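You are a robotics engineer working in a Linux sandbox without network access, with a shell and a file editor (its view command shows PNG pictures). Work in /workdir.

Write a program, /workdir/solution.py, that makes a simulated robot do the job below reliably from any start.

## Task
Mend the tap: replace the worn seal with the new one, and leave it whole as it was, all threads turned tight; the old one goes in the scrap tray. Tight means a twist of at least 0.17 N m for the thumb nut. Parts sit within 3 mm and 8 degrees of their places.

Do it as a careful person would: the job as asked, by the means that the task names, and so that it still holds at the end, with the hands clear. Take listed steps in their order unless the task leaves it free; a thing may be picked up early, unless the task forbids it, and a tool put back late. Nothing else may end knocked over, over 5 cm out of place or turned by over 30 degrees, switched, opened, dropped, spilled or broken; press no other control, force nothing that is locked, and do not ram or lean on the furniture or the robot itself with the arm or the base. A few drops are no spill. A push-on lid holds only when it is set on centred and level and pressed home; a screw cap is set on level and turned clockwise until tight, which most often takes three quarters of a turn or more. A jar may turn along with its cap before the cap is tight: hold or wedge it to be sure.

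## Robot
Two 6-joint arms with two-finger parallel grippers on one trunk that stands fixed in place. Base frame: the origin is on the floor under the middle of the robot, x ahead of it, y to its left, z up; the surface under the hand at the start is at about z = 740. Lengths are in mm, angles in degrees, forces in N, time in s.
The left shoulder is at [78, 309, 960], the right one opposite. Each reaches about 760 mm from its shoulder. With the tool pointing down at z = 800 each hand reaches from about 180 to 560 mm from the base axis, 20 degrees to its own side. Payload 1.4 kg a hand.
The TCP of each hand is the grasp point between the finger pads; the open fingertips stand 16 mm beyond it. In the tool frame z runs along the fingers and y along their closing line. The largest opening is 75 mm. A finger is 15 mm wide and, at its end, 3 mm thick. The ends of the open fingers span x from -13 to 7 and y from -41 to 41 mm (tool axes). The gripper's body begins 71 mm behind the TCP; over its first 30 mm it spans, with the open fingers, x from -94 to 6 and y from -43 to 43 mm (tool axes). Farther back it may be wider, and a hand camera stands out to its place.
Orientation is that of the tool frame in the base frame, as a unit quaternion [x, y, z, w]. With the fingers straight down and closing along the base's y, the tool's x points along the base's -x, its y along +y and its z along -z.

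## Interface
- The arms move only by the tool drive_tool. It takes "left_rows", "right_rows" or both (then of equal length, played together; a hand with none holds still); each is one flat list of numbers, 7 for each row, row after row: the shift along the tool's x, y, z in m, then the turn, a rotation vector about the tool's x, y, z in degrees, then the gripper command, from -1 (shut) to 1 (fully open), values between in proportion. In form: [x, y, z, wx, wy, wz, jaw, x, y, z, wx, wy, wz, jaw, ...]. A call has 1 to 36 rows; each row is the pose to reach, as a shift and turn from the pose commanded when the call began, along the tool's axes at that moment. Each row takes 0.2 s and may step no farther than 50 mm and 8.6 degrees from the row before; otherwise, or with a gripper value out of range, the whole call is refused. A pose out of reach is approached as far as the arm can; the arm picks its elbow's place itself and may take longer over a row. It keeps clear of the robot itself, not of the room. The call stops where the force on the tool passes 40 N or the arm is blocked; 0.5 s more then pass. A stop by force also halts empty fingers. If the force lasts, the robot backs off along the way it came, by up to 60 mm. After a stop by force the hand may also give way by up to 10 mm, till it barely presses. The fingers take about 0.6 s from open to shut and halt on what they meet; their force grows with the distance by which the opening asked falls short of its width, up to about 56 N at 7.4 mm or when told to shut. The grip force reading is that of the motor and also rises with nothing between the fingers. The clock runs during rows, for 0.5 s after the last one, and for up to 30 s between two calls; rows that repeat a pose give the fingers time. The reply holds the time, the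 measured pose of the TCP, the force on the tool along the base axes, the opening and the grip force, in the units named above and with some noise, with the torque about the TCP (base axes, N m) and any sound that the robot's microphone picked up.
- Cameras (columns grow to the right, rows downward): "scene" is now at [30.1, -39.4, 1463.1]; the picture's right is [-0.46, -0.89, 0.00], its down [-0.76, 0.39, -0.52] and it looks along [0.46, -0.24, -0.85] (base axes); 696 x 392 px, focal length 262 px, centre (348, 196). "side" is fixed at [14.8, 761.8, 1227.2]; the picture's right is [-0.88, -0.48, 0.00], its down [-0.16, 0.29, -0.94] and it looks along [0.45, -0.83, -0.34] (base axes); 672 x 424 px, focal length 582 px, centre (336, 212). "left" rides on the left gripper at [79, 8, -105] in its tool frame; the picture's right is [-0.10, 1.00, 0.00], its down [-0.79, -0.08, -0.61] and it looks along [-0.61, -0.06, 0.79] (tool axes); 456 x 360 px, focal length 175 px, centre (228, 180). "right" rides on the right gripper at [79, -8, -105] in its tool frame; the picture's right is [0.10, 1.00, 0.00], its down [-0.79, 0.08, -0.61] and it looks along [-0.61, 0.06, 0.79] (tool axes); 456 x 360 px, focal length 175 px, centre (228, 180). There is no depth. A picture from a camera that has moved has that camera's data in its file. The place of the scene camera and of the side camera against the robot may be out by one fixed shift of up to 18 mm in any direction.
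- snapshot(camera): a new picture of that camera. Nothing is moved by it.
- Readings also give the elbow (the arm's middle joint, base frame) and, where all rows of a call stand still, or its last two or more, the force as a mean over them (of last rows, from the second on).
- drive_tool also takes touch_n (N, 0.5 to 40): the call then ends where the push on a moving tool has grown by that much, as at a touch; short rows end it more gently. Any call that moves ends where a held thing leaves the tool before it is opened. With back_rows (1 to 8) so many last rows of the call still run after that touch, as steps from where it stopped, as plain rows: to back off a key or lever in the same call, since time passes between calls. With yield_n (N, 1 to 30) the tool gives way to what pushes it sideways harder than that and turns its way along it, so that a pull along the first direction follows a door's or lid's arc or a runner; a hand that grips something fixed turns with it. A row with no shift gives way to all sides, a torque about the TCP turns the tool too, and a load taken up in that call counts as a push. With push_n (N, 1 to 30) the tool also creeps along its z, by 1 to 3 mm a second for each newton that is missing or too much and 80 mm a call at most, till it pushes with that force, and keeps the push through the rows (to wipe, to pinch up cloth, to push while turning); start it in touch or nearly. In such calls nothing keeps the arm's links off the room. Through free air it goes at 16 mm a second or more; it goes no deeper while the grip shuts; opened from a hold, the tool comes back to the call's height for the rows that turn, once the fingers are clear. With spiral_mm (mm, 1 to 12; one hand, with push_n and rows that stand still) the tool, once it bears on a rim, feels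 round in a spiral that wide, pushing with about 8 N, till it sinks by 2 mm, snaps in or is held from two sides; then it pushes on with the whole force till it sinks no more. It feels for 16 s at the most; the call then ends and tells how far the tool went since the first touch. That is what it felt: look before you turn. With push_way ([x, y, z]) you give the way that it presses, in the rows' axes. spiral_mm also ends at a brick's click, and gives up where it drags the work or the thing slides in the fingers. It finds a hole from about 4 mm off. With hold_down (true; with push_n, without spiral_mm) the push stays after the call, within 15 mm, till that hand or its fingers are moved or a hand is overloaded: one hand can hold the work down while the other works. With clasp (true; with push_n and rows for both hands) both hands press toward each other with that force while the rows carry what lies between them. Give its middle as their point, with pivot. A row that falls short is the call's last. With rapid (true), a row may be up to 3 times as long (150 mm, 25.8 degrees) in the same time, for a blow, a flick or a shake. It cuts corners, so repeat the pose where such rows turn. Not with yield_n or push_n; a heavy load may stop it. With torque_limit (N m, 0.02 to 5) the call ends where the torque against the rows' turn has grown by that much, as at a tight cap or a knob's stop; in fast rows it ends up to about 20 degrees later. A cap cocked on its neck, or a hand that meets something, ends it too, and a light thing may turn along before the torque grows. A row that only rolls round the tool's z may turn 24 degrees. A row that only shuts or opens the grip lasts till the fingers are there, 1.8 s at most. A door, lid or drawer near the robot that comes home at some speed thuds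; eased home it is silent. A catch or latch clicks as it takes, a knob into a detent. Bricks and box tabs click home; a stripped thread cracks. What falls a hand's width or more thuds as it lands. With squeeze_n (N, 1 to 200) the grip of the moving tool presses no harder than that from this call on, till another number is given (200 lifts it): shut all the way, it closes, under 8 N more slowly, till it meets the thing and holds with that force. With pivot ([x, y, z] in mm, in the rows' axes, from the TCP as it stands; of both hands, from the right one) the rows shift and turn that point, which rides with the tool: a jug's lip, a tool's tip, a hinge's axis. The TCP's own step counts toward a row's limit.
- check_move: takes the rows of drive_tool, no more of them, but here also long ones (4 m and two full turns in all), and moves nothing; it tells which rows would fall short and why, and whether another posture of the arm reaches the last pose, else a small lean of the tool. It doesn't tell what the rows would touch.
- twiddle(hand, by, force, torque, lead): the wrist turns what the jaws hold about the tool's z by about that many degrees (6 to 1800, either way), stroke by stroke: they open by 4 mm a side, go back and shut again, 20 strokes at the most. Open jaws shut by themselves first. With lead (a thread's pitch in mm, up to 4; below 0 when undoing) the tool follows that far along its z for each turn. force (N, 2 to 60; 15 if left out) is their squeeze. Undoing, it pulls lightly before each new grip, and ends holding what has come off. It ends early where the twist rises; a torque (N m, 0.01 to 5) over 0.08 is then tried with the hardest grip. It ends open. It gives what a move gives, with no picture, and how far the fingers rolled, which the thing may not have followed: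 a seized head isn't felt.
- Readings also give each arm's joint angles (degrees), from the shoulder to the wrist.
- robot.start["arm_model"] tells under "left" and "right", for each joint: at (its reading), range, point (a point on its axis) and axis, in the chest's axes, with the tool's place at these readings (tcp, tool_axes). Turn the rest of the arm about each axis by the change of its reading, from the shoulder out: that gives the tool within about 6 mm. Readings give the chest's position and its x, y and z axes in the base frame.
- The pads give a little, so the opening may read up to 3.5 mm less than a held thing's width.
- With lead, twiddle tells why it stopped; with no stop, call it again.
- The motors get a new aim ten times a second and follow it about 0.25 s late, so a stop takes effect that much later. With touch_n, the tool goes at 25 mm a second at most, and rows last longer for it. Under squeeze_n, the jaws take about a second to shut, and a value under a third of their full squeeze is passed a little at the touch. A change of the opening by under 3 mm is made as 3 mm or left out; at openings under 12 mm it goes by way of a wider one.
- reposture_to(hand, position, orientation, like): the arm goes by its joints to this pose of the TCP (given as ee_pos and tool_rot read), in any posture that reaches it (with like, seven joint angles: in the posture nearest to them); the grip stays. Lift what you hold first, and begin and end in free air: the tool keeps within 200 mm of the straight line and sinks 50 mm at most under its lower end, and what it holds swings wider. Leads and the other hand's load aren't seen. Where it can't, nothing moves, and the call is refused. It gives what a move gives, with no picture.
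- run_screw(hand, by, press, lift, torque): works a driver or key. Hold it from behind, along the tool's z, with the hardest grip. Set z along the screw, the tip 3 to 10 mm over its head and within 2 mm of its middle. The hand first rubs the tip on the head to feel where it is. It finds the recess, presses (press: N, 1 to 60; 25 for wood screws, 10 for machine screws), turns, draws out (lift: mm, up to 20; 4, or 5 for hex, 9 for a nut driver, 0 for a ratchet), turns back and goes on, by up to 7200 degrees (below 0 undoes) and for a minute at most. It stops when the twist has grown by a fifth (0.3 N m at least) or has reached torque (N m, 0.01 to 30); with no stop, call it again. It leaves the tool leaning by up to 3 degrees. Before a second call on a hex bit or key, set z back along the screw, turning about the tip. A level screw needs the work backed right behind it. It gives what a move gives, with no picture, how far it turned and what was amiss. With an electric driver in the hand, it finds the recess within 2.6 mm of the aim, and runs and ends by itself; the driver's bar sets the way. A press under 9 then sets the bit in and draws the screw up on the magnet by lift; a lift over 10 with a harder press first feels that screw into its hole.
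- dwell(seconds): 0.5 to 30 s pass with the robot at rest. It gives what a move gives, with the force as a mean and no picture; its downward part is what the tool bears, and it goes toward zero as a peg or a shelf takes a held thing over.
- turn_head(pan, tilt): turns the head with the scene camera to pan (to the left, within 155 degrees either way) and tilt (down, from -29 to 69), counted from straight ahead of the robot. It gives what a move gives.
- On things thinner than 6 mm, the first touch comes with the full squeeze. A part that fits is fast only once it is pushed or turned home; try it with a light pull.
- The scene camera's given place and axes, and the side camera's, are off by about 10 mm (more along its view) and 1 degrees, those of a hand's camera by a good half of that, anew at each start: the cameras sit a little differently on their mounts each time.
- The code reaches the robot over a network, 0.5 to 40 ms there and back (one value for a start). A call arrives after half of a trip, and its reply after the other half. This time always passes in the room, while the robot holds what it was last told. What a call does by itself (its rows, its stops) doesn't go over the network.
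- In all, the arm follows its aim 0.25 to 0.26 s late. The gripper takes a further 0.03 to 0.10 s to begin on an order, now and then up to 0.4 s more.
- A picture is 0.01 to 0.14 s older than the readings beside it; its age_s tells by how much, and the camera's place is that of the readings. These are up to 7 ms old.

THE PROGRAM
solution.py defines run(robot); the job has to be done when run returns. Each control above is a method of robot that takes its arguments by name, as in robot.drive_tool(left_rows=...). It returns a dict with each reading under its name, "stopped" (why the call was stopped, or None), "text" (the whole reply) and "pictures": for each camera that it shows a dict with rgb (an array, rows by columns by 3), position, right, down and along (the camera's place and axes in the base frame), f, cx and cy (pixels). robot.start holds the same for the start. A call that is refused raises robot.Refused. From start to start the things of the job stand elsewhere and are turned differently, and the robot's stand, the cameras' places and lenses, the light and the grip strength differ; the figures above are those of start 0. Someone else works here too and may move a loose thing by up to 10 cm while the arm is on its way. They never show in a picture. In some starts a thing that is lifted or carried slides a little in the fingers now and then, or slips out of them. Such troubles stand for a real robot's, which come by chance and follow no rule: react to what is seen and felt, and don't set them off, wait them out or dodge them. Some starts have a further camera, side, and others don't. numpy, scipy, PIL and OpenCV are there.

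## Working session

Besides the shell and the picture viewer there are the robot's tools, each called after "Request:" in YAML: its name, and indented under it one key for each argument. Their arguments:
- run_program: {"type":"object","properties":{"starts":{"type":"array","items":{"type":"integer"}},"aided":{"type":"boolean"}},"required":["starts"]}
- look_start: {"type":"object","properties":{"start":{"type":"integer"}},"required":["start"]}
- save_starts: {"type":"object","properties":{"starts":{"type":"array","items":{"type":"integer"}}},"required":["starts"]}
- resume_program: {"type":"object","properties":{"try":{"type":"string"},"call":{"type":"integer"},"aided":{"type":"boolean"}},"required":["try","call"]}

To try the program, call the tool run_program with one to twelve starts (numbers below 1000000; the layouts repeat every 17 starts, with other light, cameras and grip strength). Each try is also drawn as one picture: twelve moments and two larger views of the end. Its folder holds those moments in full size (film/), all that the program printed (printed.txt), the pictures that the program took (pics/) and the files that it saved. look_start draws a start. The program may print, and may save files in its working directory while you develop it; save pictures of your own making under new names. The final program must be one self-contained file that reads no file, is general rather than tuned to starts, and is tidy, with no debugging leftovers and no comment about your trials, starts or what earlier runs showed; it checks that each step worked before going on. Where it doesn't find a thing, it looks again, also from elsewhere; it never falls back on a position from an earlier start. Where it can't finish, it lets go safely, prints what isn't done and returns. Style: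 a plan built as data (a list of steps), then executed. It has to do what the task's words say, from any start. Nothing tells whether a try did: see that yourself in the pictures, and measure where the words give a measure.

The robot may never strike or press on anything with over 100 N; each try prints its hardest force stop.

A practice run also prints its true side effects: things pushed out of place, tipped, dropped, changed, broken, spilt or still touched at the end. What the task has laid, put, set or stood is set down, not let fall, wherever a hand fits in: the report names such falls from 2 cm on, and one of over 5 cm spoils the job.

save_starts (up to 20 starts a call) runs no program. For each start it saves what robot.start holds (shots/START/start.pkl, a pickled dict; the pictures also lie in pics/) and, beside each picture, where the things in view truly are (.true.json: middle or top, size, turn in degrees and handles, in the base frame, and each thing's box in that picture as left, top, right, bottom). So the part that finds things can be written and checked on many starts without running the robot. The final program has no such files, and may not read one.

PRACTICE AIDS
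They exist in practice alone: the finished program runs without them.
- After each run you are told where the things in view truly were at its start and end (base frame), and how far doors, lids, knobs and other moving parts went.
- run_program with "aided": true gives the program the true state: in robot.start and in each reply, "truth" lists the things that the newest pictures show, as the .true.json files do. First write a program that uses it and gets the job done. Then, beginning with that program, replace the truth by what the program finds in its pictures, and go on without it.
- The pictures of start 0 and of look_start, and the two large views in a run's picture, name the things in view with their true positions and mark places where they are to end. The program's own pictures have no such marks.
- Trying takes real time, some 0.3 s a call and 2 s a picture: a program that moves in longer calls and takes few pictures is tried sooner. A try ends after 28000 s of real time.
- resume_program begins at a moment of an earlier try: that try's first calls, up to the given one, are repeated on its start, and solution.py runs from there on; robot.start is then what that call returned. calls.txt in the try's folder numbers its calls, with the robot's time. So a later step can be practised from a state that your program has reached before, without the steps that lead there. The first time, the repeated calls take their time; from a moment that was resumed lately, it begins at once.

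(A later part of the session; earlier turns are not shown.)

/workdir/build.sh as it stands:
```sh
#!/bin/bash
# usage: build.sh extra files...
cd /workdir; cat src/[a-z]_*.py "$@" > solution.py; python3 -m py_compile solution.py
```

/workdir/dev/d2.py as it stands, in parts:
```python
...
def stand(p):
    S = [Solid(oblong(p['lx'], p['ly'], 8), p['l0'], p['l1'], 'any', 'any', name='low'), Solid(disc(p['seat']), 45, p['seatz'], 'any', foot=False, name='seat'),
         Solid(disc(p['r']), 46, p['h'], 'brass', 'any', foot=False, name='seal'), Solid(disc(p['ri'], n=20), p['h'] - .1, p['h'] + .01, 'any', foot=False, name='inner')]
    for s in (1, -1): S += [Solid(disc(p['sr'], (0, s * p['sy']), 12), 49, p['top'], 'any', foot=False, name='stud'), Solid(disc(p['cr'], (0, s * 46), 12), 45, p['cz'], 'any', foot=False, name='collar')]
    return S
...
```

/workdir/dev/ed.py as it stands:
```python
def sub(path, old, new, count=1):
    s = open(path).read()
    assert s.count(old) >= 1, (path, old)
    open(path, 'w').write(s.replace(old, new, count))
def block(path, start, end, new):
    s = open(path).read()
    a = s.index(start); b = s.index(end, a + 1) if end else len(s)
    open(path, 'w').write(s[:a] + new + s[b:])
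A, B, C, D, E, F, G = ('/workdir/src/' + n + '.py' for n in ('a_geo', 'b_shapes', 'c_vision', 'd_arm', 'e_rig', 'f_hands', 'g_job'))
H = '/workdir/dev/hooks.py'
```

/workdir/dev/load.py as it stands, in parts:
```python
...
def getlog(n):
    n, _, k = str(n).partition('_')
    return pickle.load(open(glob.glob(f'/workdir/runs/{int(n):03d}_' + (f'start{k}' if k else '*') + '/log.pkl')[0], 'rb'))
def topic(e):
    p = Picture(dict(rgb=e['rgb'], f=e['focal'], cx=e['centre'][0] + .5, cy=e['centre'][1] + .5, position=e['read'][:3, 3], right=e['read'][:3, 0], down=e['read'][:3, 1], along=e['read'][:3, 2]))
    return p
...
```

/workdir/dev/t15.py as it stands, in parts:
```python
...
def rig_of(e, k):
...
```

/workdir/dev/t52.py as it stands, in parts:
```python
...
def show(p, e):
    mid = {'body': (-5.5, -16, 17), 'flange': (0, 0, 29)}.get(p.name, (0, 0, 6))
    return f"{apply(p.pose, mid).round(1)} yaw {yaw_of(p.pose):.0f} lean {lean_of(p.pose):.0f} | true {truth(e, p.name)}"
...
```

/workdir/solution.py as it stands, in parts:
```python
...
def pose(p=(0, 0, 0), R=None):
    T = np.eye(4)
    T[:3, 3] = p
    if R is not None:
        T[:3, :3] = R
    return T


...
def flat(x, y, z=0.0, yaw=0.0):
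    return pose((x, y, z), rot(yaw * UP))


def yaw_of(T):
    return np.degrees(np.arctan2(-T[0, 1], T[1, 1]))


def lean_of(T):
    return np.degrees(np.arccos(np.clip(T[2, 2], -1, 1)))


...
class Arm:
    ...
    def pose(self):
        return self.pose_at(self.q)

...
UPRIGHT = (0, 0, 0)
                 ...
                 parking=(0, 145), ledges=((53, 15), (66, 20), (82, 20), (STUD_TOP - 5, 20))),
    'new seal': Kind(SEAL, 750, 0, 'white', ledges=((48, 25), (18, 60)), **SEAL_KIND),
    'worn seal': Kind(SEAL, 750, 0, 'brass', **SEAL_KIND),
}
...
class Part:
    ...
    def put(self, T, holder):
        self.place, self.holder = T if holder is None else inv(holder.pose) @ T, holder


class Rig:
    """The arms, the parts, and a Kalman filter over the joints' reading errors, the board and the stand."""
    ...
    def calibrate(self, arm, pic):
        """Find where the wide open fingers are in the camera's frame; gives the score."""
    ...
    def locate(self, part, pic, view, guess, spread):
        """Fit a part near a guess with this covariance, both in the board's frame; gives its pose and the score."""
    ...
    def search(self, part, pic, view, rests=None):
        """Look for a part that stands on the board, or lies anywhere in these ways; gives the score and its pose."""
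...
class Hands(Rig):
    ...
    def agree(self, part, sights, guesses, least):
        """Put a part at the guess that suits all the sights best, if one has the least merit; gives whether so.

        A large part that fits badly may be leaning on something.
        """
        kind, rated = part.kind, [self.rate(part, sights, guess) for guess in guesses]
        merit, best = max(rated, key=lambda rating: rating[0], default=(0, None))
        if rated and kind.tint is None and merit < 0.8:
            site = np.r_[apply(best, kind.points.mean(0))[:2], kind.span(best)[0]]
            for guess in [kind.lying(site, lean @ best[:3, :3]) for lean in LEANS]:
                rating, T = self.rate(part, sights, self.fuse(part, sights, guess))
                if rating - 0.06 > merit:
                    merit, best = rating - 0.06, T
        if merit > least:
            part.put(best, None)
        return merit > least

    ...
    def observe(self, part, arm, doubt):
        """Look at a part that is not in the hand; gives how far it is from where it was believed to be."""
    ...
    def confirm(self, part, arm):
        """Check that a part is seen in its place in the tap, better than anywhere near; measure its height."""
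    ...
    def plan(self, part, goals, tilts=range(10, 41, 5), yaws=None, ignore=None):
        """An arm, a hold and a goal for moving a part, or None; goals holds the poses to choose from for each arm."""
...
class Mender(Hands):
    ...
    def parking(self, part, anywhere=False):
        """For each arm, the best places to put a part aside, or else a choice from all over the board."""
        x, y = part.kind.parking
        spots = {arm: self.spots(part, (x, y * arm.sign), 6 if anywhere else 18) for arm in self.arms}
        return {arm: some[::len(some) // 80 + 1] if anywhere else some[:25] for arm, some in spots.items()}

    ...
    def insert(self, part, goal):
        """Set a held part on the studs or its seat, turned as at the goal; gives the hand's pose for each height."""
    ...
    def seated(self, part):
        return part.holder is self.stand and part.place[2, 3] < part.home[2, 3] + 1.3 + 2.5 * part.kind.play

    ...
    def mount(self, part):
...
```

```bash
cd /workdir && python3 - <<'E'
import sys; sys.path.insert(0,'dev')
from ed import *
sub(F, "if rated and kind.tint is None and merit < 0.8:", "if rated and kind.tint is None and part.home is not None and merit < 0.8:")
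sub(F, "A large part that fits badly may be leaning on something.", "A large part of the tap that fits badly may be leaning on something.")
E
cd dev; export OMP_NUM_THREADS=1
cat > t55.py <<'E'
from t15 import *
import types
# calibration
for d in sorted(glob.glob('/workdir/runs/028_start*'))[:int(sys.argv[1])]:
    log = pickle.load(open(d + '/log.pkl', 'rb')); S = pickle.load(open(d + '/ck_0.pkl', 'rb')); out = []
    arms = {s: types.SimpleNamespace(mount_read=S['arms'][s]['mount_read'], mount=None, mount_score=0, travel=0) for s in ('left', 'right')}
    for e in log:
        if e['tag'] == 'cal':
            a = arms[e['side']]; t = time.time(); s = Rig.calibrate(None, a, topic(e)); out.append(f"{e['side'][0]}{(a.mount[:3, 3] - e['mount'][:3, 3]).round(1)} {s:.2f} {time.time() - t:.0f}s")
    print(d[-3:], *out, flush=True)
E
cat > t56.py <<'E'
from t52 import *
# confirm on 136's first release; observe on 133; plans for leaning parts
e = getlog('28_136')[67]; m = rig_of(e, 136); p = m.parts['new seal']; p.put(m.stand.pose @ flat(0, 0, 46.7), m.stand); m.look = lambda a: topic(e)
try: m.confirm(p, getattr(m, e['side'])); print('confirm ok', p.pose[:3, 3], m.seated(p))
except Lost: print('confirm lost')
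e = getlog('28_133')[53]; m = rig_of(e, 133); p = m.parts['worn seal']; p.put(flat(23.75, -145.7), None); pic = topic(e); pic.score = 0.9; m.look = lambda a: pic
print('observe', m.observe(p, m.right, 6), p.pose[:3, 3])
for run, name, ns in ('28_136', 'flange', (235, 243)), ('28_134', 'body', (246, 253)):
    log = [e for e in getlog(run) if e['side'] != 'scene' and ns[0] <= e['n'] <= ns[1]]
    e = log[-1]; m = rig_of(e, int(run[3:])); p = m.parts[name]
    sights = [(topic(x), x['view']) for x in log]; p.holder, p.place = None, None
    m.agree(p, sights, [T for s, T in [m.search(p, *s, [UPRIGHT]) for s in sights] if s > 0.35], 0.5)
    r = m.plan(p, m.parking(p)); print(run, show(p, e), p.pose[2, 3], r and (r[0].side, yaw_of(p.pose @ r[1]), 180 - lean_of(p.pose @ r[1]), r[2][:3, 3]), flush=True)
    if run == '28_136':
        for x in [x for x in getlog(run) if x['n'] in (448, 450, 452)]:
            m2 = rig_of(x, 136); q = m2.parts[name]; q.put(p.pose, None); pic = topic(x); pic.score = 0.9; m2.look = lambda a: pic
            print('  observe', m2.observe(q, m2.right, 2), m2.locate(q, pic, x['view'], q.pose, np.eye(6) * .1)[1])
E
python3 t55.py 8 > /tmp/a.txt 2>&1 & python3 t56.py > /tmp/b.txt 2>&1; wait; cat /tmp/a.txt /tmp/b.txt; cd ..; awk 'length>120{print FILENAME": "FNR}' src/*.py; ./build.sh; python3 -m pyflakes solution.py 2>&1 | head
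```

```text
129 r[ 6.4 -2.6 25.5] 0.73 2s r[ 3.8 -1.3 14.6] 0.71 3s r[ 4.  -1.5 15.6] 0.78 2s l[-0. -0.  0.] 0.97 1s l[-0. -0.  0.] 0.94 1s
130 r[-0.  0. -0.] 0.91 1s r[ 0. -0.  0.] 0.92 1s l[-0. -0.  0.] 0.99 1s l[-0.  0. -0.] 0.96 1s
131 r[-0. -0. -0.] 0.84 1s r[-0.1  0.1 -0. ] 0.80 1s r[ 0.  -0.  -0.1] 0.78 1s l[ 0. -0.  0.] 1.00 1s l[-0. -0.  0.] 0.99 1s
132 r[-0.  0. -0.] 0.87 1s r[-0.  0. -0.] 0.75 1s l[-0. -0.  0.] 0.94 1s l[-0. -0.  0.] 0.93 1s
133 r[ 0. -0.  0.] 0.91 1s r[ 0. -0.  0.] 0.83 1s l[ 0.  0. -0.] 0.98 1s l[ 0.  0. -0.] 0.93 1s
134 r[-0.  0. -0.] 0.94 1s r[-0.  0. -0.] 0.86 1s l[-0.  0. -0.] 0.95 1s l[-0.  0. -0.] 0.93 1s
135 r[-0.  0. -0.] 0.83 1s r[-0.   0.  -0.1] 0.82 1s r[-0.  0. -0.] 0.83 1s l[ 0.  0. -0.] 0.95 1s l[-0.  0. -0.] 0.93 1s
136 r[-0.  0. -0.] 0.76 1s r[-0.  0. -0.] 0.73 1s r[-0. -0. -0.] 0.80 1s l[ 0.  0. -0.] 0.81 1s l[ 0.  0. -0.] 0.75 1s l[ 0.  0. -0.] 0.83 1s
confirm ok [-0.17 -0.12 46.72] True
observe 0.4094115371752707 [  23.36 -145.57   -0.07]
28_136 [  52.9 -111.7   39.4] yaw 172 lean 12 | true [(array([  52., -110.,   41.]), -8.0, 12)] 10.97520259610005 ('right', np.float64(32.26493527017334), np.float64(28.425578646215797), array([  30., -150.,    0.]))
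  observe 0.5316105357029882 0.8371040723981901
  observe 0.7354884561312245 0.91324200913242
  observe 1.436767730257815 0.9121951219512195
28_134 [ 29.  134.1  25.7] yaw 58 lean 14 | true [(array([ 30., 133.,  23.]), 58.0, 16)] 9.316481728564085 ('left', np.float64(-31.1818649325523), np.float64(27.47600452419303), array([  0., 300.,   0.]))
python3.13: No module named pyflakes
```

```bash
cd /workdir && ./build.sh && grep -c -E "Spy|pickle|truth|open\(" solution.py; cp solution.py final_030.py; cp -r src src_030; tail -5 solution.py
```

```text
0
        if not mender.attempt(*step):
            mender.give_up()
            print('Not done: ' + ', '.join(describe(*step) for step in PLAN[done:]))
            return
    print('The tap is mended.')
```

Request:
run_program:
  starts: [141,142,143,144,145,146,147,148,149,150,151,152]

```text
start 141: the program ran to its end; ended at 1185 s after 602 calls; force stops 0; side effects: none; picture: runs/030_start141/film.png
truly, at the start (base frame, mm): new seal middle [408.0, 346.0, 758.0], turned 13.0 degrees; valve body middle [466.0, 84.0, 819.0], turned -90.0 degrees; nozzle flange middle [472.0, 100.0, 865.0], turned -90.0 degrees; thumb nut middle [472.0, 146.0, 853.0], turned -90.0 degrees; thumb nut middle [472.0, 54.0, 853.0], turned -90.0 degrees; tap scrap top [472.0, -165.0, 756.0], turned -90.0 degrees; tap stand middle [472.0, 100.0, 804.0], turned -90.0 degrees; green parts board middle [472.0, 100.0, 746.0], turned -90.0 degrees; scrap tray middle [472.0, -165.0, 766.0], turned -90.0 degrees
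truly, at the end (base frame, mm): new seal middle [471.0, 100.0, 804.0], turned -66.0 degrees; valve body middle [465.0, 84.0, 819.0], turned -89.0 degrees; nozzle flange middle [471.0, 101.0, 865.0], turned -88.0 degrees; thumb nut middle [471.0, 146.0, 853.0], turned -26.0 degrees; thumb nut middle [472.0, 54.0, 853.0], turned -114.0 degrees; worn seal middle [475.0, -166.0, 762.0], turned -147.0 degrees; tap scrap top [472.0, -165.0, 756.0], turned -90.0 degrees; scrap tray middle [472.0, -165.0, 766.0], turned -90.0 degrees; tap stand middle [471.0, 100.0, 804.0], turned -89.0 degrees; green parts board middle [472.0, 100.0, 746.0], turned -90.0 degrees
The left nut is down and tight at 0.37 N m.
The right nut is down and tight at 0.40 N m.
The tap is mended.

start 142: the program ran to its end; ended at 1160 s after 593 calls; force stops 0; side effects: none; picture: runs/030_start142/film.png
truly, at the start (base frame, mm): new seal middle [407.0, 200.0, 758.0], turned -119.0 degrees; valve body middle [466.0, -66.0, 819.0], turned -90.0 degrees; nozzle flange middle [472.0, -50.0, 865.0], turned -90.0 degrees; thumb nut middle [472.0, -4.0, 853.0], turned -90.0 degrees; thumb nut middle [472.0, -96.0, 853.0], turned -90.0 degrees; tap scrap top [472.0, -315.0, 756.0], turned -90.0 degrees; scrap tray middle [472.0, -315.0, 766.0], turned -90.0 degrees; tap stand middle [472.0, -50.0, 804.0], turned -90.0 degrees; green parts board middle [472.0, -50.0, 746.0], turned -90.0 degrees
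truly, at the end (base frame, mm): new seal middle [472.0, -50.0, 804.0], turned -174.0 degrees; valve body middle [467.0, -66.0, 819.0], turned -90.0 degrees; nozzle flange middle [472.0, -49.0, 865.0], turned -89.0 degrees; thumb nut middle [472.0, -4.0, 853.0], turned -101.0 degrees; thumb nut middle [472.0, -96.0, 853.0], turned -109.0 degrees; worn seal middle [475.0, -317.0, 762.0], turned -168.0 degrees; tap scrap top [472.0, -315.0, 756.0], turned -90.0 degrees; scrap tray middle [472.0, -315.0, 766.0], turned -90.0 degrees; blue work t-shirt middle [655.0, 517.0, 784.0], its own corners (two of the hem, then the upper outer ends) [[750.0, 527.0, 745.0], [645.0, 498.0, 742.0], [735.0, 647.0, 752.0], [725.0, 458.0, 741.0]], the middle of its top edge [544.0, 550.0, 745.0], 12% lying open; tap stand middle [472.0, -50.0, 804.0], turned -90.0 degrees
The left nut is down and tight at 0.44 N m.
The right nut is down and tight at 0.38 N m.
The tap is mended.

start 143: the program ran to its end; ended at 1163 s after 572 calls; force stops 0; side effects: none; picture: runs/030_start143/film.png
truly, at the start (base frame, mm): new seal middle [441.0, 214.0, 758.0], turned -37.0 degrees; valve body middle [416.0, -16.0, 819.0], turned -90.0 degrees; nozzle flange middle [422.0, 0.0, 865.0], turned -90.0 degrees; thumb nut middle [422.0, 46.0, 853.0], turned -90.0 degrees; thumb nut middle [422.0, -46.0, 853.0], turned -90.0 degrees; tap scrap top [422.0, -265.0, 756.0], turned -90.0 degrees; scrap tray middle [422.0, -265.0, 766.0], turned -90.0 degrees; tap stand middle [422.0, 0.0, 804.0], turned -90.0 degrees; green parts board middle [422.0, 0.0, 746.0], turned -90.0 degrees; blue work t-shirt middle [605.0, 567.0, 784.0], its own corners (two of the hem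, then the upper outer ends) [[700.0, 577.0, 745.0], [595.0, 548.0, 742.0], [685.0, 697.0, 752.0], [675.0, 508.0, 741.0]], the middle of its top edge [494.0, 600.0, 745.0], 12% lying open
truly, at the end (base frame, mm): new seal middle [422.0, 0.0, 804.0], turned -95.0 degrees; valve body middle [416.0, -15.0, 819.0], turned -90.0 degrees; nozzle flange middle [422.0, 1.0, 865.0], turned -90.0 degrees; thumb nut middle [421.0, 46.0, 853.0], turned -102.0 degrees; thumb nut middle [422.0, -46.0, 853.0], turned -101.0 degrees; worn seal middle [425.0, -266.0, 762.0], turned -157.0 degrees; tap scrap top [422.0, -265.0, 756.0], turned -90.0 degrees; scrap tray middle [422.0, -265.0, 766.0], turned -90.0 degrees; blue work t-shirt middle [605.0, 567.0, 784.0], its own corners (two of the hem, then the upper outer ends) [[700.0, 577.0, 745.0], [595.0, 548.0, 742.0], [685.0, 697.0, 752.0], [675.0, 508.0, 741.0]], the middle of its top edge [494.0, 600.0, 745.0], 12% lying open; tap stand middle [422.0, 0.0, 804.0], turned -90.0 degrees
take off the body: the left hand was stopped: stopped in row 7 (left hand): the held thing left the tool; the commanded pose is now the measured one
The left nut is down and tight at 0.42 N m.
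The right nut is down and tight at 0.39 N m.
The tap is mended.

start 144: the program ran to its end; ended at 1765 s after 479 calls; force stops 0; side effects: none; picture: runs/030_start144/film.png
truly, at the start (base frame, mm): new seal middle [418.0, 232.0, 758.0], turned 6.0 degrees; valve body middle [516.0, 34.0, 819.0], turned -90.0 degrees; nozzle flange middle [522.0, 50.0, 865.0], turned -90.0 degrees; thumb nut middle [522.0, 96.0, 853.0], turned -90.0 degrees; thumb nut middle [522.0, 4.0, 853.0], turned -90.0 degrees; tap scrap top [522.0, -215.0, 756.0], turned -90.0 degrees; scrap tray middle [522.0, -215.0, 766.0], turned -90.0 degrees; tap stand middle [522.0, 50.0, 804.0], turned -90.0 degrees; green parts board middle [522.0, 50.0, 746.0], turned -90.0 degrees
truly, at the end (base frame, mm): new seal middle [418.0, 232.0, 758.0], turned 6.0 degrees; valve body middle [515.0, 34.0, 819.0], turned -89.0 degrees; nozzle flange middle [605.0, 147.0, 788.0], turned -89.0 degrees; thumb nut middle [476.0, 199.0, 760.0], turned -107.0 degrees; thumb nut middle [435.0, -129.0, 760.0], turned -137.0 degrees; tap scrap top [522.0, -215.0, 756.0], turned -90.0 degrees; scrap tray middle [522.0, -215.0, 766.0], turned -90.0 degrees
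take off the flange: the left hand was stopped: stopped in row 9 (left hand): the held thing left the tool; the commanded pose is now the measured one
take off the flange: there is no way to put the flange aside
take off the flange: there is no way to put the flange aside
take off the flange: the flange is nowhere to be seen
take off the flange: the flange is nowhere to be seen
take off the flange: the flange is nowhere to be seen
Not done: take off the flange, take off the body, scrap the worn seal, retrieve the left nut, retrieve the right nut, mount the new seal, mount the body, mount the flange, screw the left nut, screw the right nut, stand clear

start 145: the program ran to its end; ended at 1266 s after 666 calls; force stops 0; side effects: none; picture: runs/030_start145/film.png
truly, at the start (base frame, mm): new seal middle [565.0, 325.0, 758.0], turned 72.0 degrees; valve body middle [516.0, 84.0, 819.0], turned -90.0 degrees; nozzle flange middle [522.0, 100.0, 865.0], turned -90.0 degrees; thumb nut middle [522.0, 146.0, 853.0], turned -90.0 degrees; thumb nut middle [522.0, 54.0, 853.0], turned -90.0 degrees; tap scrap top [522.0, -165.0, 756.0], turned -90.0 degrees; tap stand middle [522.0, 100.0, 804.0], turned -90.0 degrees; green parts board middle [522.0, 100.0, 746.0], turned -90.0 degrees; scrap tray middle [522.0, -165.0, 766.0], turned -90.0 degrees
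truly, at the end (base frame, mm): new seal middle [522.0, 100.0, 804.0], turned -45.0 degrees; valve body middle [516.0, 83.0, 819.0], turned -90.0 degrees; nozzle flange middle [522.0, 100.0, 865.0], turned -89.0 degrees; thumb nut middle [521.0, 146.0, 853.0], turned -26.0 degrees; thumb nut middle [522.0, 54.0, 853.0], turned -107.0 degrees; worn seal middle [524.0, -167.0, 762.0], turned -83.0 degrees; tap scrap top [522.0, -165.0, 756.0], turned -90.0 degrees; scrap tray middle [522.0, -165.0, 766.0], turned -90.0 degrees; tap stand middle [522.0, 100.0, 804.0], turned -90.0 degrees; green parts board middle [522.0, 100.0, 746.0], turned -90.0 degrees
The left nut is down and tight at 0.39 N m.
The right nut is down and tight at 0.36 N m.
The tap is mended.

start 146: the program ran to its end; ended at 1243 s after 649 calls; force stops 0; side effects: none; picture: runs/030_start146/film.png
truly, at the start (base frame, mm): new seal middle [449.0, 273.0, 758.0], turned -24.0 degrees; valve body middle [516.0, 34.0, 819.0], turned -90.0 degrees; nozzle flange middle [522.0, 50.0, 865.0], turned -90.0 degrees; thumb nut middle [522.0, 96.0, 853.0], turned -90.0 degrees; thumb nut middle [522.0, 4.0, 853.0], turned -90.0 degrees; tap scrap top [522.0, -215.0, 756.0], turned -90.0 degrees; tap stand middle [522.0, 50.0, 804.0], turned -90.0 degrees; green parts board middle [522.0, 50.0, 746.0], turned -90.0 degrees; scrap tray middle [522.0, -215.0, 766.0], turned -90.0 degrees
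truly, at the end (base frame, mm): new seal middle [522.0, 47.0, 804.0], turned -93.0 degrees; valve body middle [517.0, 31.0, 819.0], turned -89.0 degrees; nozzle flange middle [522.0, 48.0, 865.0], turned -88.0 degrees; thumb nut middle [521.0, 93.0, 853.0], turned -30.0 degrees; thumb nut middle [523.0, 1.0, 853.0], turned -103.0 degrees; worn seal middle [525.0, -216.0, 762.0], turned -81.0 degrees; tap scrap top [522.0, -215.0, 756.0], turned -90.0 degrees; scrap tray middle [522.0, -215.0, 766.0], turned -90.0 degrees
The left nut is down and tight at 0.43 N m.
The right nut is down and tight at 0.35 N m.
The tap is mended.

start 147: the program ran to its end; ended at 1384 s after 692 calls; force stops 0; side effects: none; picture: runs/030_start147/film.png
truly, at the start (base frame, mm): new seal middle [424.0, 202.0, 758.0], turned -169.0 degrees; valve body middle [416.0, 34.0, 819.0], turned -90.0 degrees; nozzle flange middle [422.0, 50.0, 865.0], turned -90.0 degrees; thumb nut middle [422.0, 96.0, 853.0], turned -90.0 degrees; thumb nut middle [422.0, 4.0, 853.0], turned -90.0 degrees; tap scrap top [422.0, -215.0, 756.0], turned -90.0 degrees; tap stand middle [422.0, 50.0, 804.0], turned -90.0 degrees; scrap tray middle [422.0, -215.0, 766.0], turned -90.0 degrees; green parts board middle [422.0, 50.0, 746.0], turned -90.0 degrees
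truly, at the end (base frame, mm): new seal middle [422.0, 50.0, 804.0], turned 142.0 degrees; valve body middle [416.0, 34.0, 819.0], turned -90.0 degrees; nozzle flange middle [422.0, 50.0, 865.0], turned -90.0 degrees; thumb nut middle [421.0, 96.0, 853.0], turned -13.0 degrees; thumb nut middle [422.0, 4.0, 853.0], turned -36.0 degrees; worn seal middle [425.0, -214.0, 762.0], turned -150.0 degrees; tap scrap top [422.0, -215.0, 756.0], turned -90.0 degrees; scrap tray middle [422.0, -215.0, 766.0], turned -90.0 degrees; tap stand middle [421.0, 50.0, 804.0], turned -90.0 degrees; green parts board middle [422.0, 50.0, 746.0], turned -90.0 degrees; blue work t-shirt middle [605.0, 617.0, 784.0], its own corners (two of the hem, then the upper outer ends) [[700.0, 627.0, 745.0], [595.0, 598.0, 742.0], [685.0, 747.0, 752.0], [675.0, 558.0, 741.0]], the middle of its top edge [494.0, 650.0, 745.0], 12% lying open
The left nut is down and tight at 0.35 N m.
The right nut is down and tight at 0.38 N m.
The tap is mended.

start 148: the program ran to its end; ended at 1163 s after 586 calls; force stops 0; side effects: none; picture: runs/030_start148/film.png
truly, at the start (base frame, mm): new seal middle [329.0, 276.0, 758.0], turned -149.0 degrees; valve body middle [416.0, 34.0, 819.0], turned -90.0 degrees; nozzle flange middle [422.0, 50.0, 865.0], turned -90.0 degrees; thumb nut middle [422.0, 96.0, 853.0], turned -90.0 degrees; thumb nut middle [422.0, 4.0, 853.0], turned -90.0 degrees; tap scrap top [422.0, -215.0, 756.0], turned -90.0 degrees; scrap tray middle [422.0, -215.0, 766.0], turned -90.0 degrees; tap stand middle [422.0, 50.0, 804.0], turned -90.0 degrees; green parts board middle [422.0, 50.0, 746.0], turned -90.0 degrees
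truly, at the end (base frame, mm): new seal middle [419.0, 52.0, 804.0], turned 152.0 degrees; valve body middle [415.0, 36.0, 819.0], turned -88.0 degrees; nozzle flange middle [420.0, 53.0, 865.0], turned -87.0 degrees; thumb nut middle [417.0, 98.0, 853.0], turned -25.0 degrees; thumb nut middle [421.0, 6.0, 853.0], turned -112.0 degrees; worn seal middle [424.0, -215.0, 762.0], turned -150.0 degrees; tap scrap top [422.0, -215.0, 756.0], turned -90.0 degrees; scrap tray middle [422.0, -215.0, 766.0], turned -90.0 degrees; tap stand middle [419.0, 52.0, 804.0], turned -87.0 degrees; green parts board middle [422.0, 50.0, 746.0], turned -90.0 degrees
The left nut is down and tight at 0.36 N m.
The right nut is down and tight at 0.36 N m.
The tap is mended.

start 149: the program ran to its end; ended at 1179 s after 615 calls; force stops 0; side effects: none; picture: runs/030_start149/film.png
truly, at the start (base frame, mm): new seal middle [370.0, 288.0, 758.0], turned 23.0 degrees; valve body middle [466.0, 84.0, 819.0], turned -90.0 degrees; nozzle flange middle [472.0, 100.0, 865.0], turned -90.0 degrees; thumb nut middle [472.0, 146.0, 853.0], turned -90.0 degrees; thumb nut middle [472.0, 54.0, 853.0], turned -90.0 degrees; tap scrap top [472.0, -165.0, 756.0], turned -90.0 degrees; tap stand middle [472.0, 100.0, 804.0], turned -90.0 degrees; scrap tray middle [472.0, -165.0, 766.0], turned -90.0 degrees; green parts board middle [472.0, 100.0, 746.0], turned -90.0 degrees
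truly, at the end (base frame, mm): new seal middle [471.0, 100.0, 804.0], turned -45.0 degrees; valve body middle [465.0, 84.0, 819.0], turned -90.0 degrees; nozzle flange middle [471.0, 100.0, 865.0], turned -89.0 degrees; thumb nut middle [471.0, 146.0, 853.0], turned -27.0 degrees; thumb nut middle [471.0, 54.0, 853.0], turned -114.0 degrees; worn seal middle [476.0, -165.0, 762.0], turned -133.0 degrees; tap scrap top [472.0, -165.0, 756.0], turned -90.0 degrees; scrap tray middle [472.0, -165.0, 766.0], turned -90.0 degrees; tap stand middle [471.0, 100.0, 804.0], turned -90.0 degrees; green parts board middle [472.0, 100.0, 746.0], turned -90.0 degrees
The left nut is down and tight at 0.40 N m.
The right nut is down and tight at 0.46 N m.
The tap is mended.

start 150: the program ran to its end; ended at 1248 s after 631 calls; force stops 0; side effects: none; picture: runs/030_start150/film.png
truly, at the start (base frame, mm): new seal middle [382.0, 117.0, 758.0], turned -117.0 degrees; valve body middle [467.0, -66.0, 819.0], turned -90.0 degrees; nozzle flange middle [472.0, -50.0, 865.0], turned -90.0 degrees; thumb nut middle [472.0, -4.0, 853.0], turned -90.0 degrees; thumb nut middle [472.0, -96.0, 853.0], turned -90.0 degrees; tap scrap top [472.0, -315.0, 756.0], turned -90.0 degrees; tap stand middle [472.0, -50.0, 804.0], turned -90.0 degrees; scrap tray middle [472.0, -315.0, 766.0], turned -90.0 degrees; green parts board middle [472.0, -50.0, 746.0], turned -90.0 degrees
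truly, at the end (base frame, mm): new seal middle [470.0, -49.0, 804.0], turned -93.0 degrees; valve body middle [465.0, -65.0, 819.0], turned -88.0 degrees; nozzle flange middle [470.0, -48.0, 865.0], turned -88.0 degrees; thumb nut middle [468.0, -3.0, 853.0], turned -44.0 degrees; thumb nut middle [471.0, -95.0, 853.0], turned -109.0 degrees; worn seal middle [474.0, -316.0, 762.0], turned -170.0 degrees; tap scrap top [472.0, -315.0, 756.0], turned -90.0 degrees; scrap tray middle [472.0, -315.0, 766.0], turned -90.0 degrees; tap stand middle [470.0, -49.0, 804.0], turned -88.0 degrees; green parts board middle [472.0, -50.0, 746.0], turned -90.0 degrees; blue work t-shirt middle [655.0, 518.0, 784.0], its own corners (two of the hem, then the upper outer ends) [[749.0, 527.0, 745.0], [644.0, 499.0, 742.0], [735.0, 647.0, 752.0], [724.0, 458.0, 741.0]], the middle of its top edge [544.0, 550.0, 745.0], 12% lying open
The left nut is down and tight at 0.54 N m.
The right nut is down and tight at 0.37 N m.
The tap is mended.

start 151: the program ran to its end; ended at 702 s after 278 calls; force stops 0; side effects: none; picture: runs/030_start151/film.png
truly, at the start (base frame, mm): new seal middle [462.0, 249.0, 758.0], turned 39.0 degrees; valve body middle [466.0, 34.0, 819.0], turned -90.0 degrees; nozzle flange middle [472.0, 50.0, 865.0], turned -90.0 degrees; thumb nut middle [472.0, 96.0, 853.0], turned -90.0 degrees; thumb nut middle [472.0, 4.0, 853.0], turned -90.0 degrees; tap scrap top [472.0, -215.0, 756.0], turned -90.0 degrees; tap stand middle [472.0, 50.0, 804.0], turned -90.0 degrees; green parts board middle [472.0, 50.0, 746.0], turned -90.0 degrees; scrap tray middle [472.0, -215.0, 766.0], turned -90.0 degrees
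truly, at the end (base frame, mm): new seal middle [462.0, 249.0, 758.0], turned 39.0 degrees; valve body middle [465.0, 34.0, 819.0], turned -89.0 degrees; nozzle flange middle [577.0, 108.0, 768.0], turned -83.0 degrees; thumb nut middle [382.0, 232.0, 760.0], turned -28.0 degrees; thumb nut middle [381.0, -129.0, 760.0], turned -137.0 degrees; tap scrap top [472.0, -215.0, 756.0], turned -90.0 degrees; scrap tray middle [472.0, -215.0, 766.0], turned -90.0 degrees; tap stand middle [470.0, 50.0, 804.0], turned -90.0 degrees; green parts board middle [472.0, 50.0, 746.0], turned -90.0 degrees
take off the flange: the left hand was stopped: stopped in row 7 (left hand): the held thing left the tool; the commanded pose is now the measured one
take off the flange: there is no way to put the flange aside
take off the flange: there is no way to put the flange aside
take off the flange: there is no way to put the flange aside
take off the flange: there is no way to put the flange aside
take off the flange: there is no way to put the flange aside
Not done: take off the flange, take off the body, scrap the worn seal, retrieve the left nut, retrieve the right nut, mount the new seal, mount the body, mount the flange, screw the left nut, screw the right nut, stand clear

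start 152: the program ran to its end; ended at 1159 s after 599 calls; force stops 0; side effects: none; picture: runs/030_start152/film.png
truly, at the start (base frame, mm): new seal middle [453.0, 295.0, 758.0], turned 57.0 degrees; valve body middle [416.0, 84.0, 819.0], turned -90.0 degrees; nozzle flange middle [422.0, 100.0, 865.0], turned -90.0 degrees; thumb nut middle [422.0, 146.0, 853.0], turned -90.0 degrees; thumb nut middle [422.0, 54.0, 853.0], turned -90.0 degrees; tap scrap top [422.0, -165.0, 756.0], turned -90.0 degrees; scrap tray middle [422.0, -165.0, 766.0], turned -90.0 degrees; tap stand middle [422.0, 100.0, 804.0], turned -90.0 degrees; green parts board middle [422.0, 100.0, 746.0], turned -90.0 degrees
truly, at the end (base frame, mm): new seal middle [421.0, 101.0, 804.0], turned -32.0 degrees; valve body middle [416.0, 85.0, 819.0], turned -89.0 degrees; nozzle flange middle [422.0, 101.0, 865.0], turned -89.0 degrees; thumb nut middle [421.0, 147.0, 853.0], turned -109.0 degrees; thumb nut middle [422.0, 55.0, 853.0], turned -110.0 degrees; worn seal middle [426.0, -165.0, 762.0], turned -132.0 degrees; tap scrap top [422.0, -165.0, 756.0], turned -90.0 degrees; scrap tray middle [422.0, -165.0, 766.0], turned -90.0 degrees; tap stand middle [421.0, 101.0, 804.0], turned -89.0 degrees; green parts board middle [422.0, 100.0, 746.0], turned -90.0 degrees
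The left nut is down and tight at 0.39 N m.
The right nut is down and tight at 0.45 N m.
The tap is mended.
```

```bash
cd /workdir; for s in 144 151; do ls runs/030_start$s/pics | grep png | awk -F_ '$1>185' | tr '\n' ' ' | cut -c1-900; echo; done; sed -n 195,225p runs/030_start151/calls.txt | tr '\n' ';'
```

```text
194_right.png 211_right.png 214_right.png 216_right.png 222_right.png 227_left.png 229_left.png 231_left.png 237_left.png 241_left.png 246_left.png 249_scene.png 251_left.png 253_left.png 255_left.png 259_left.png 262_left.png 266_left.png 268_left.png 271_left.png 274_left.png 278_left.png 282_scene.png 284_left.png 286_left.png 289_left.png 292_left.png 296_left.png 298_left.png 301_left.png 304_left.png 307_left.png 311_left.png 313_left.png 316_left.png 319_left.png 323_left.png 327_scene.png 329_left.png 331_left.png 333_left.png 336_left.png 339_left.png 343_left.png 346_left.png 348_left.png 352_left.png 355_left.png 359_right.png 362_right.png 365_left.png 368_left.png 371_left.png 376_right.png 380_left.png 383_left.png 386_left.png 390_right.png 394_left.png 398_scene.png 400_left.png 402_left.png 404_left.png 407_left.png 410_left.png 412_left.png 416_left.png 418_left.png 421

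187_right.png 208_right.png 226_right.png 229_right.png 231_right.png 237_right.png 242_left.png 244_left.png 246_left.png 257_left.png 261_left.png 266_left.png 268_left.png 271_left.png 275_left.png 279_left.png 281_left.png 284_left.png 287_left.png 291_left.png 293_left.png 296_left.png 299_left.png 303_left.png 305_left.png 308_left.png 311_left.png 315_left.png 317_left.png 320_left.png 323_left.png 

195 435.5 s drive_tool;196 437.0 s drive_tool;197 437.0 s snapshot;198 439.9 s drive_tool;199 445.2 s drive_tool;200 450.8 s drive_tool;201 450.8 s snapshot;202 452.3 s drive_tool;203 452.4 s snapshot;204 454.5 s drive_tool;205 454.5 s snapshot;206 455.9 s drive_tool;207 457.1 s drive_tool;208 458.2 s drive_tool;209 459.3 s drive_tool;210 460.5 s drive_tool;211 461.6 s drive_tool;212 462.7 s drive_tool;213 463.9 s drive_tool;214 464.6 s drive_tool;215 465.7 s drive_tool;216 465.7 s snapshot;217 468.4 s drive_tool;218 469.5 s drive_tool;219 469.6 s snapshot;220 470.9 s drive_tool;221 473.4 s drive_tool;222 474.1 s reposture_to;223 477.1 s drive_tool;224 477.1 s snapshot;225 484.7 s drive_tool;
```

Request:
save_starts:
  starts: [144,151]

```text
shots/144: start.pkl, pics/000_scene.true.json, pics/000_right.true.json, pics/000_left.true.json, pics/000_side.true.json
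shots/151: start.pkl, pics/000_scene.true.json, pics/000_right.true.json, pics/000_left.true.json, pics/000_side.true.json
```

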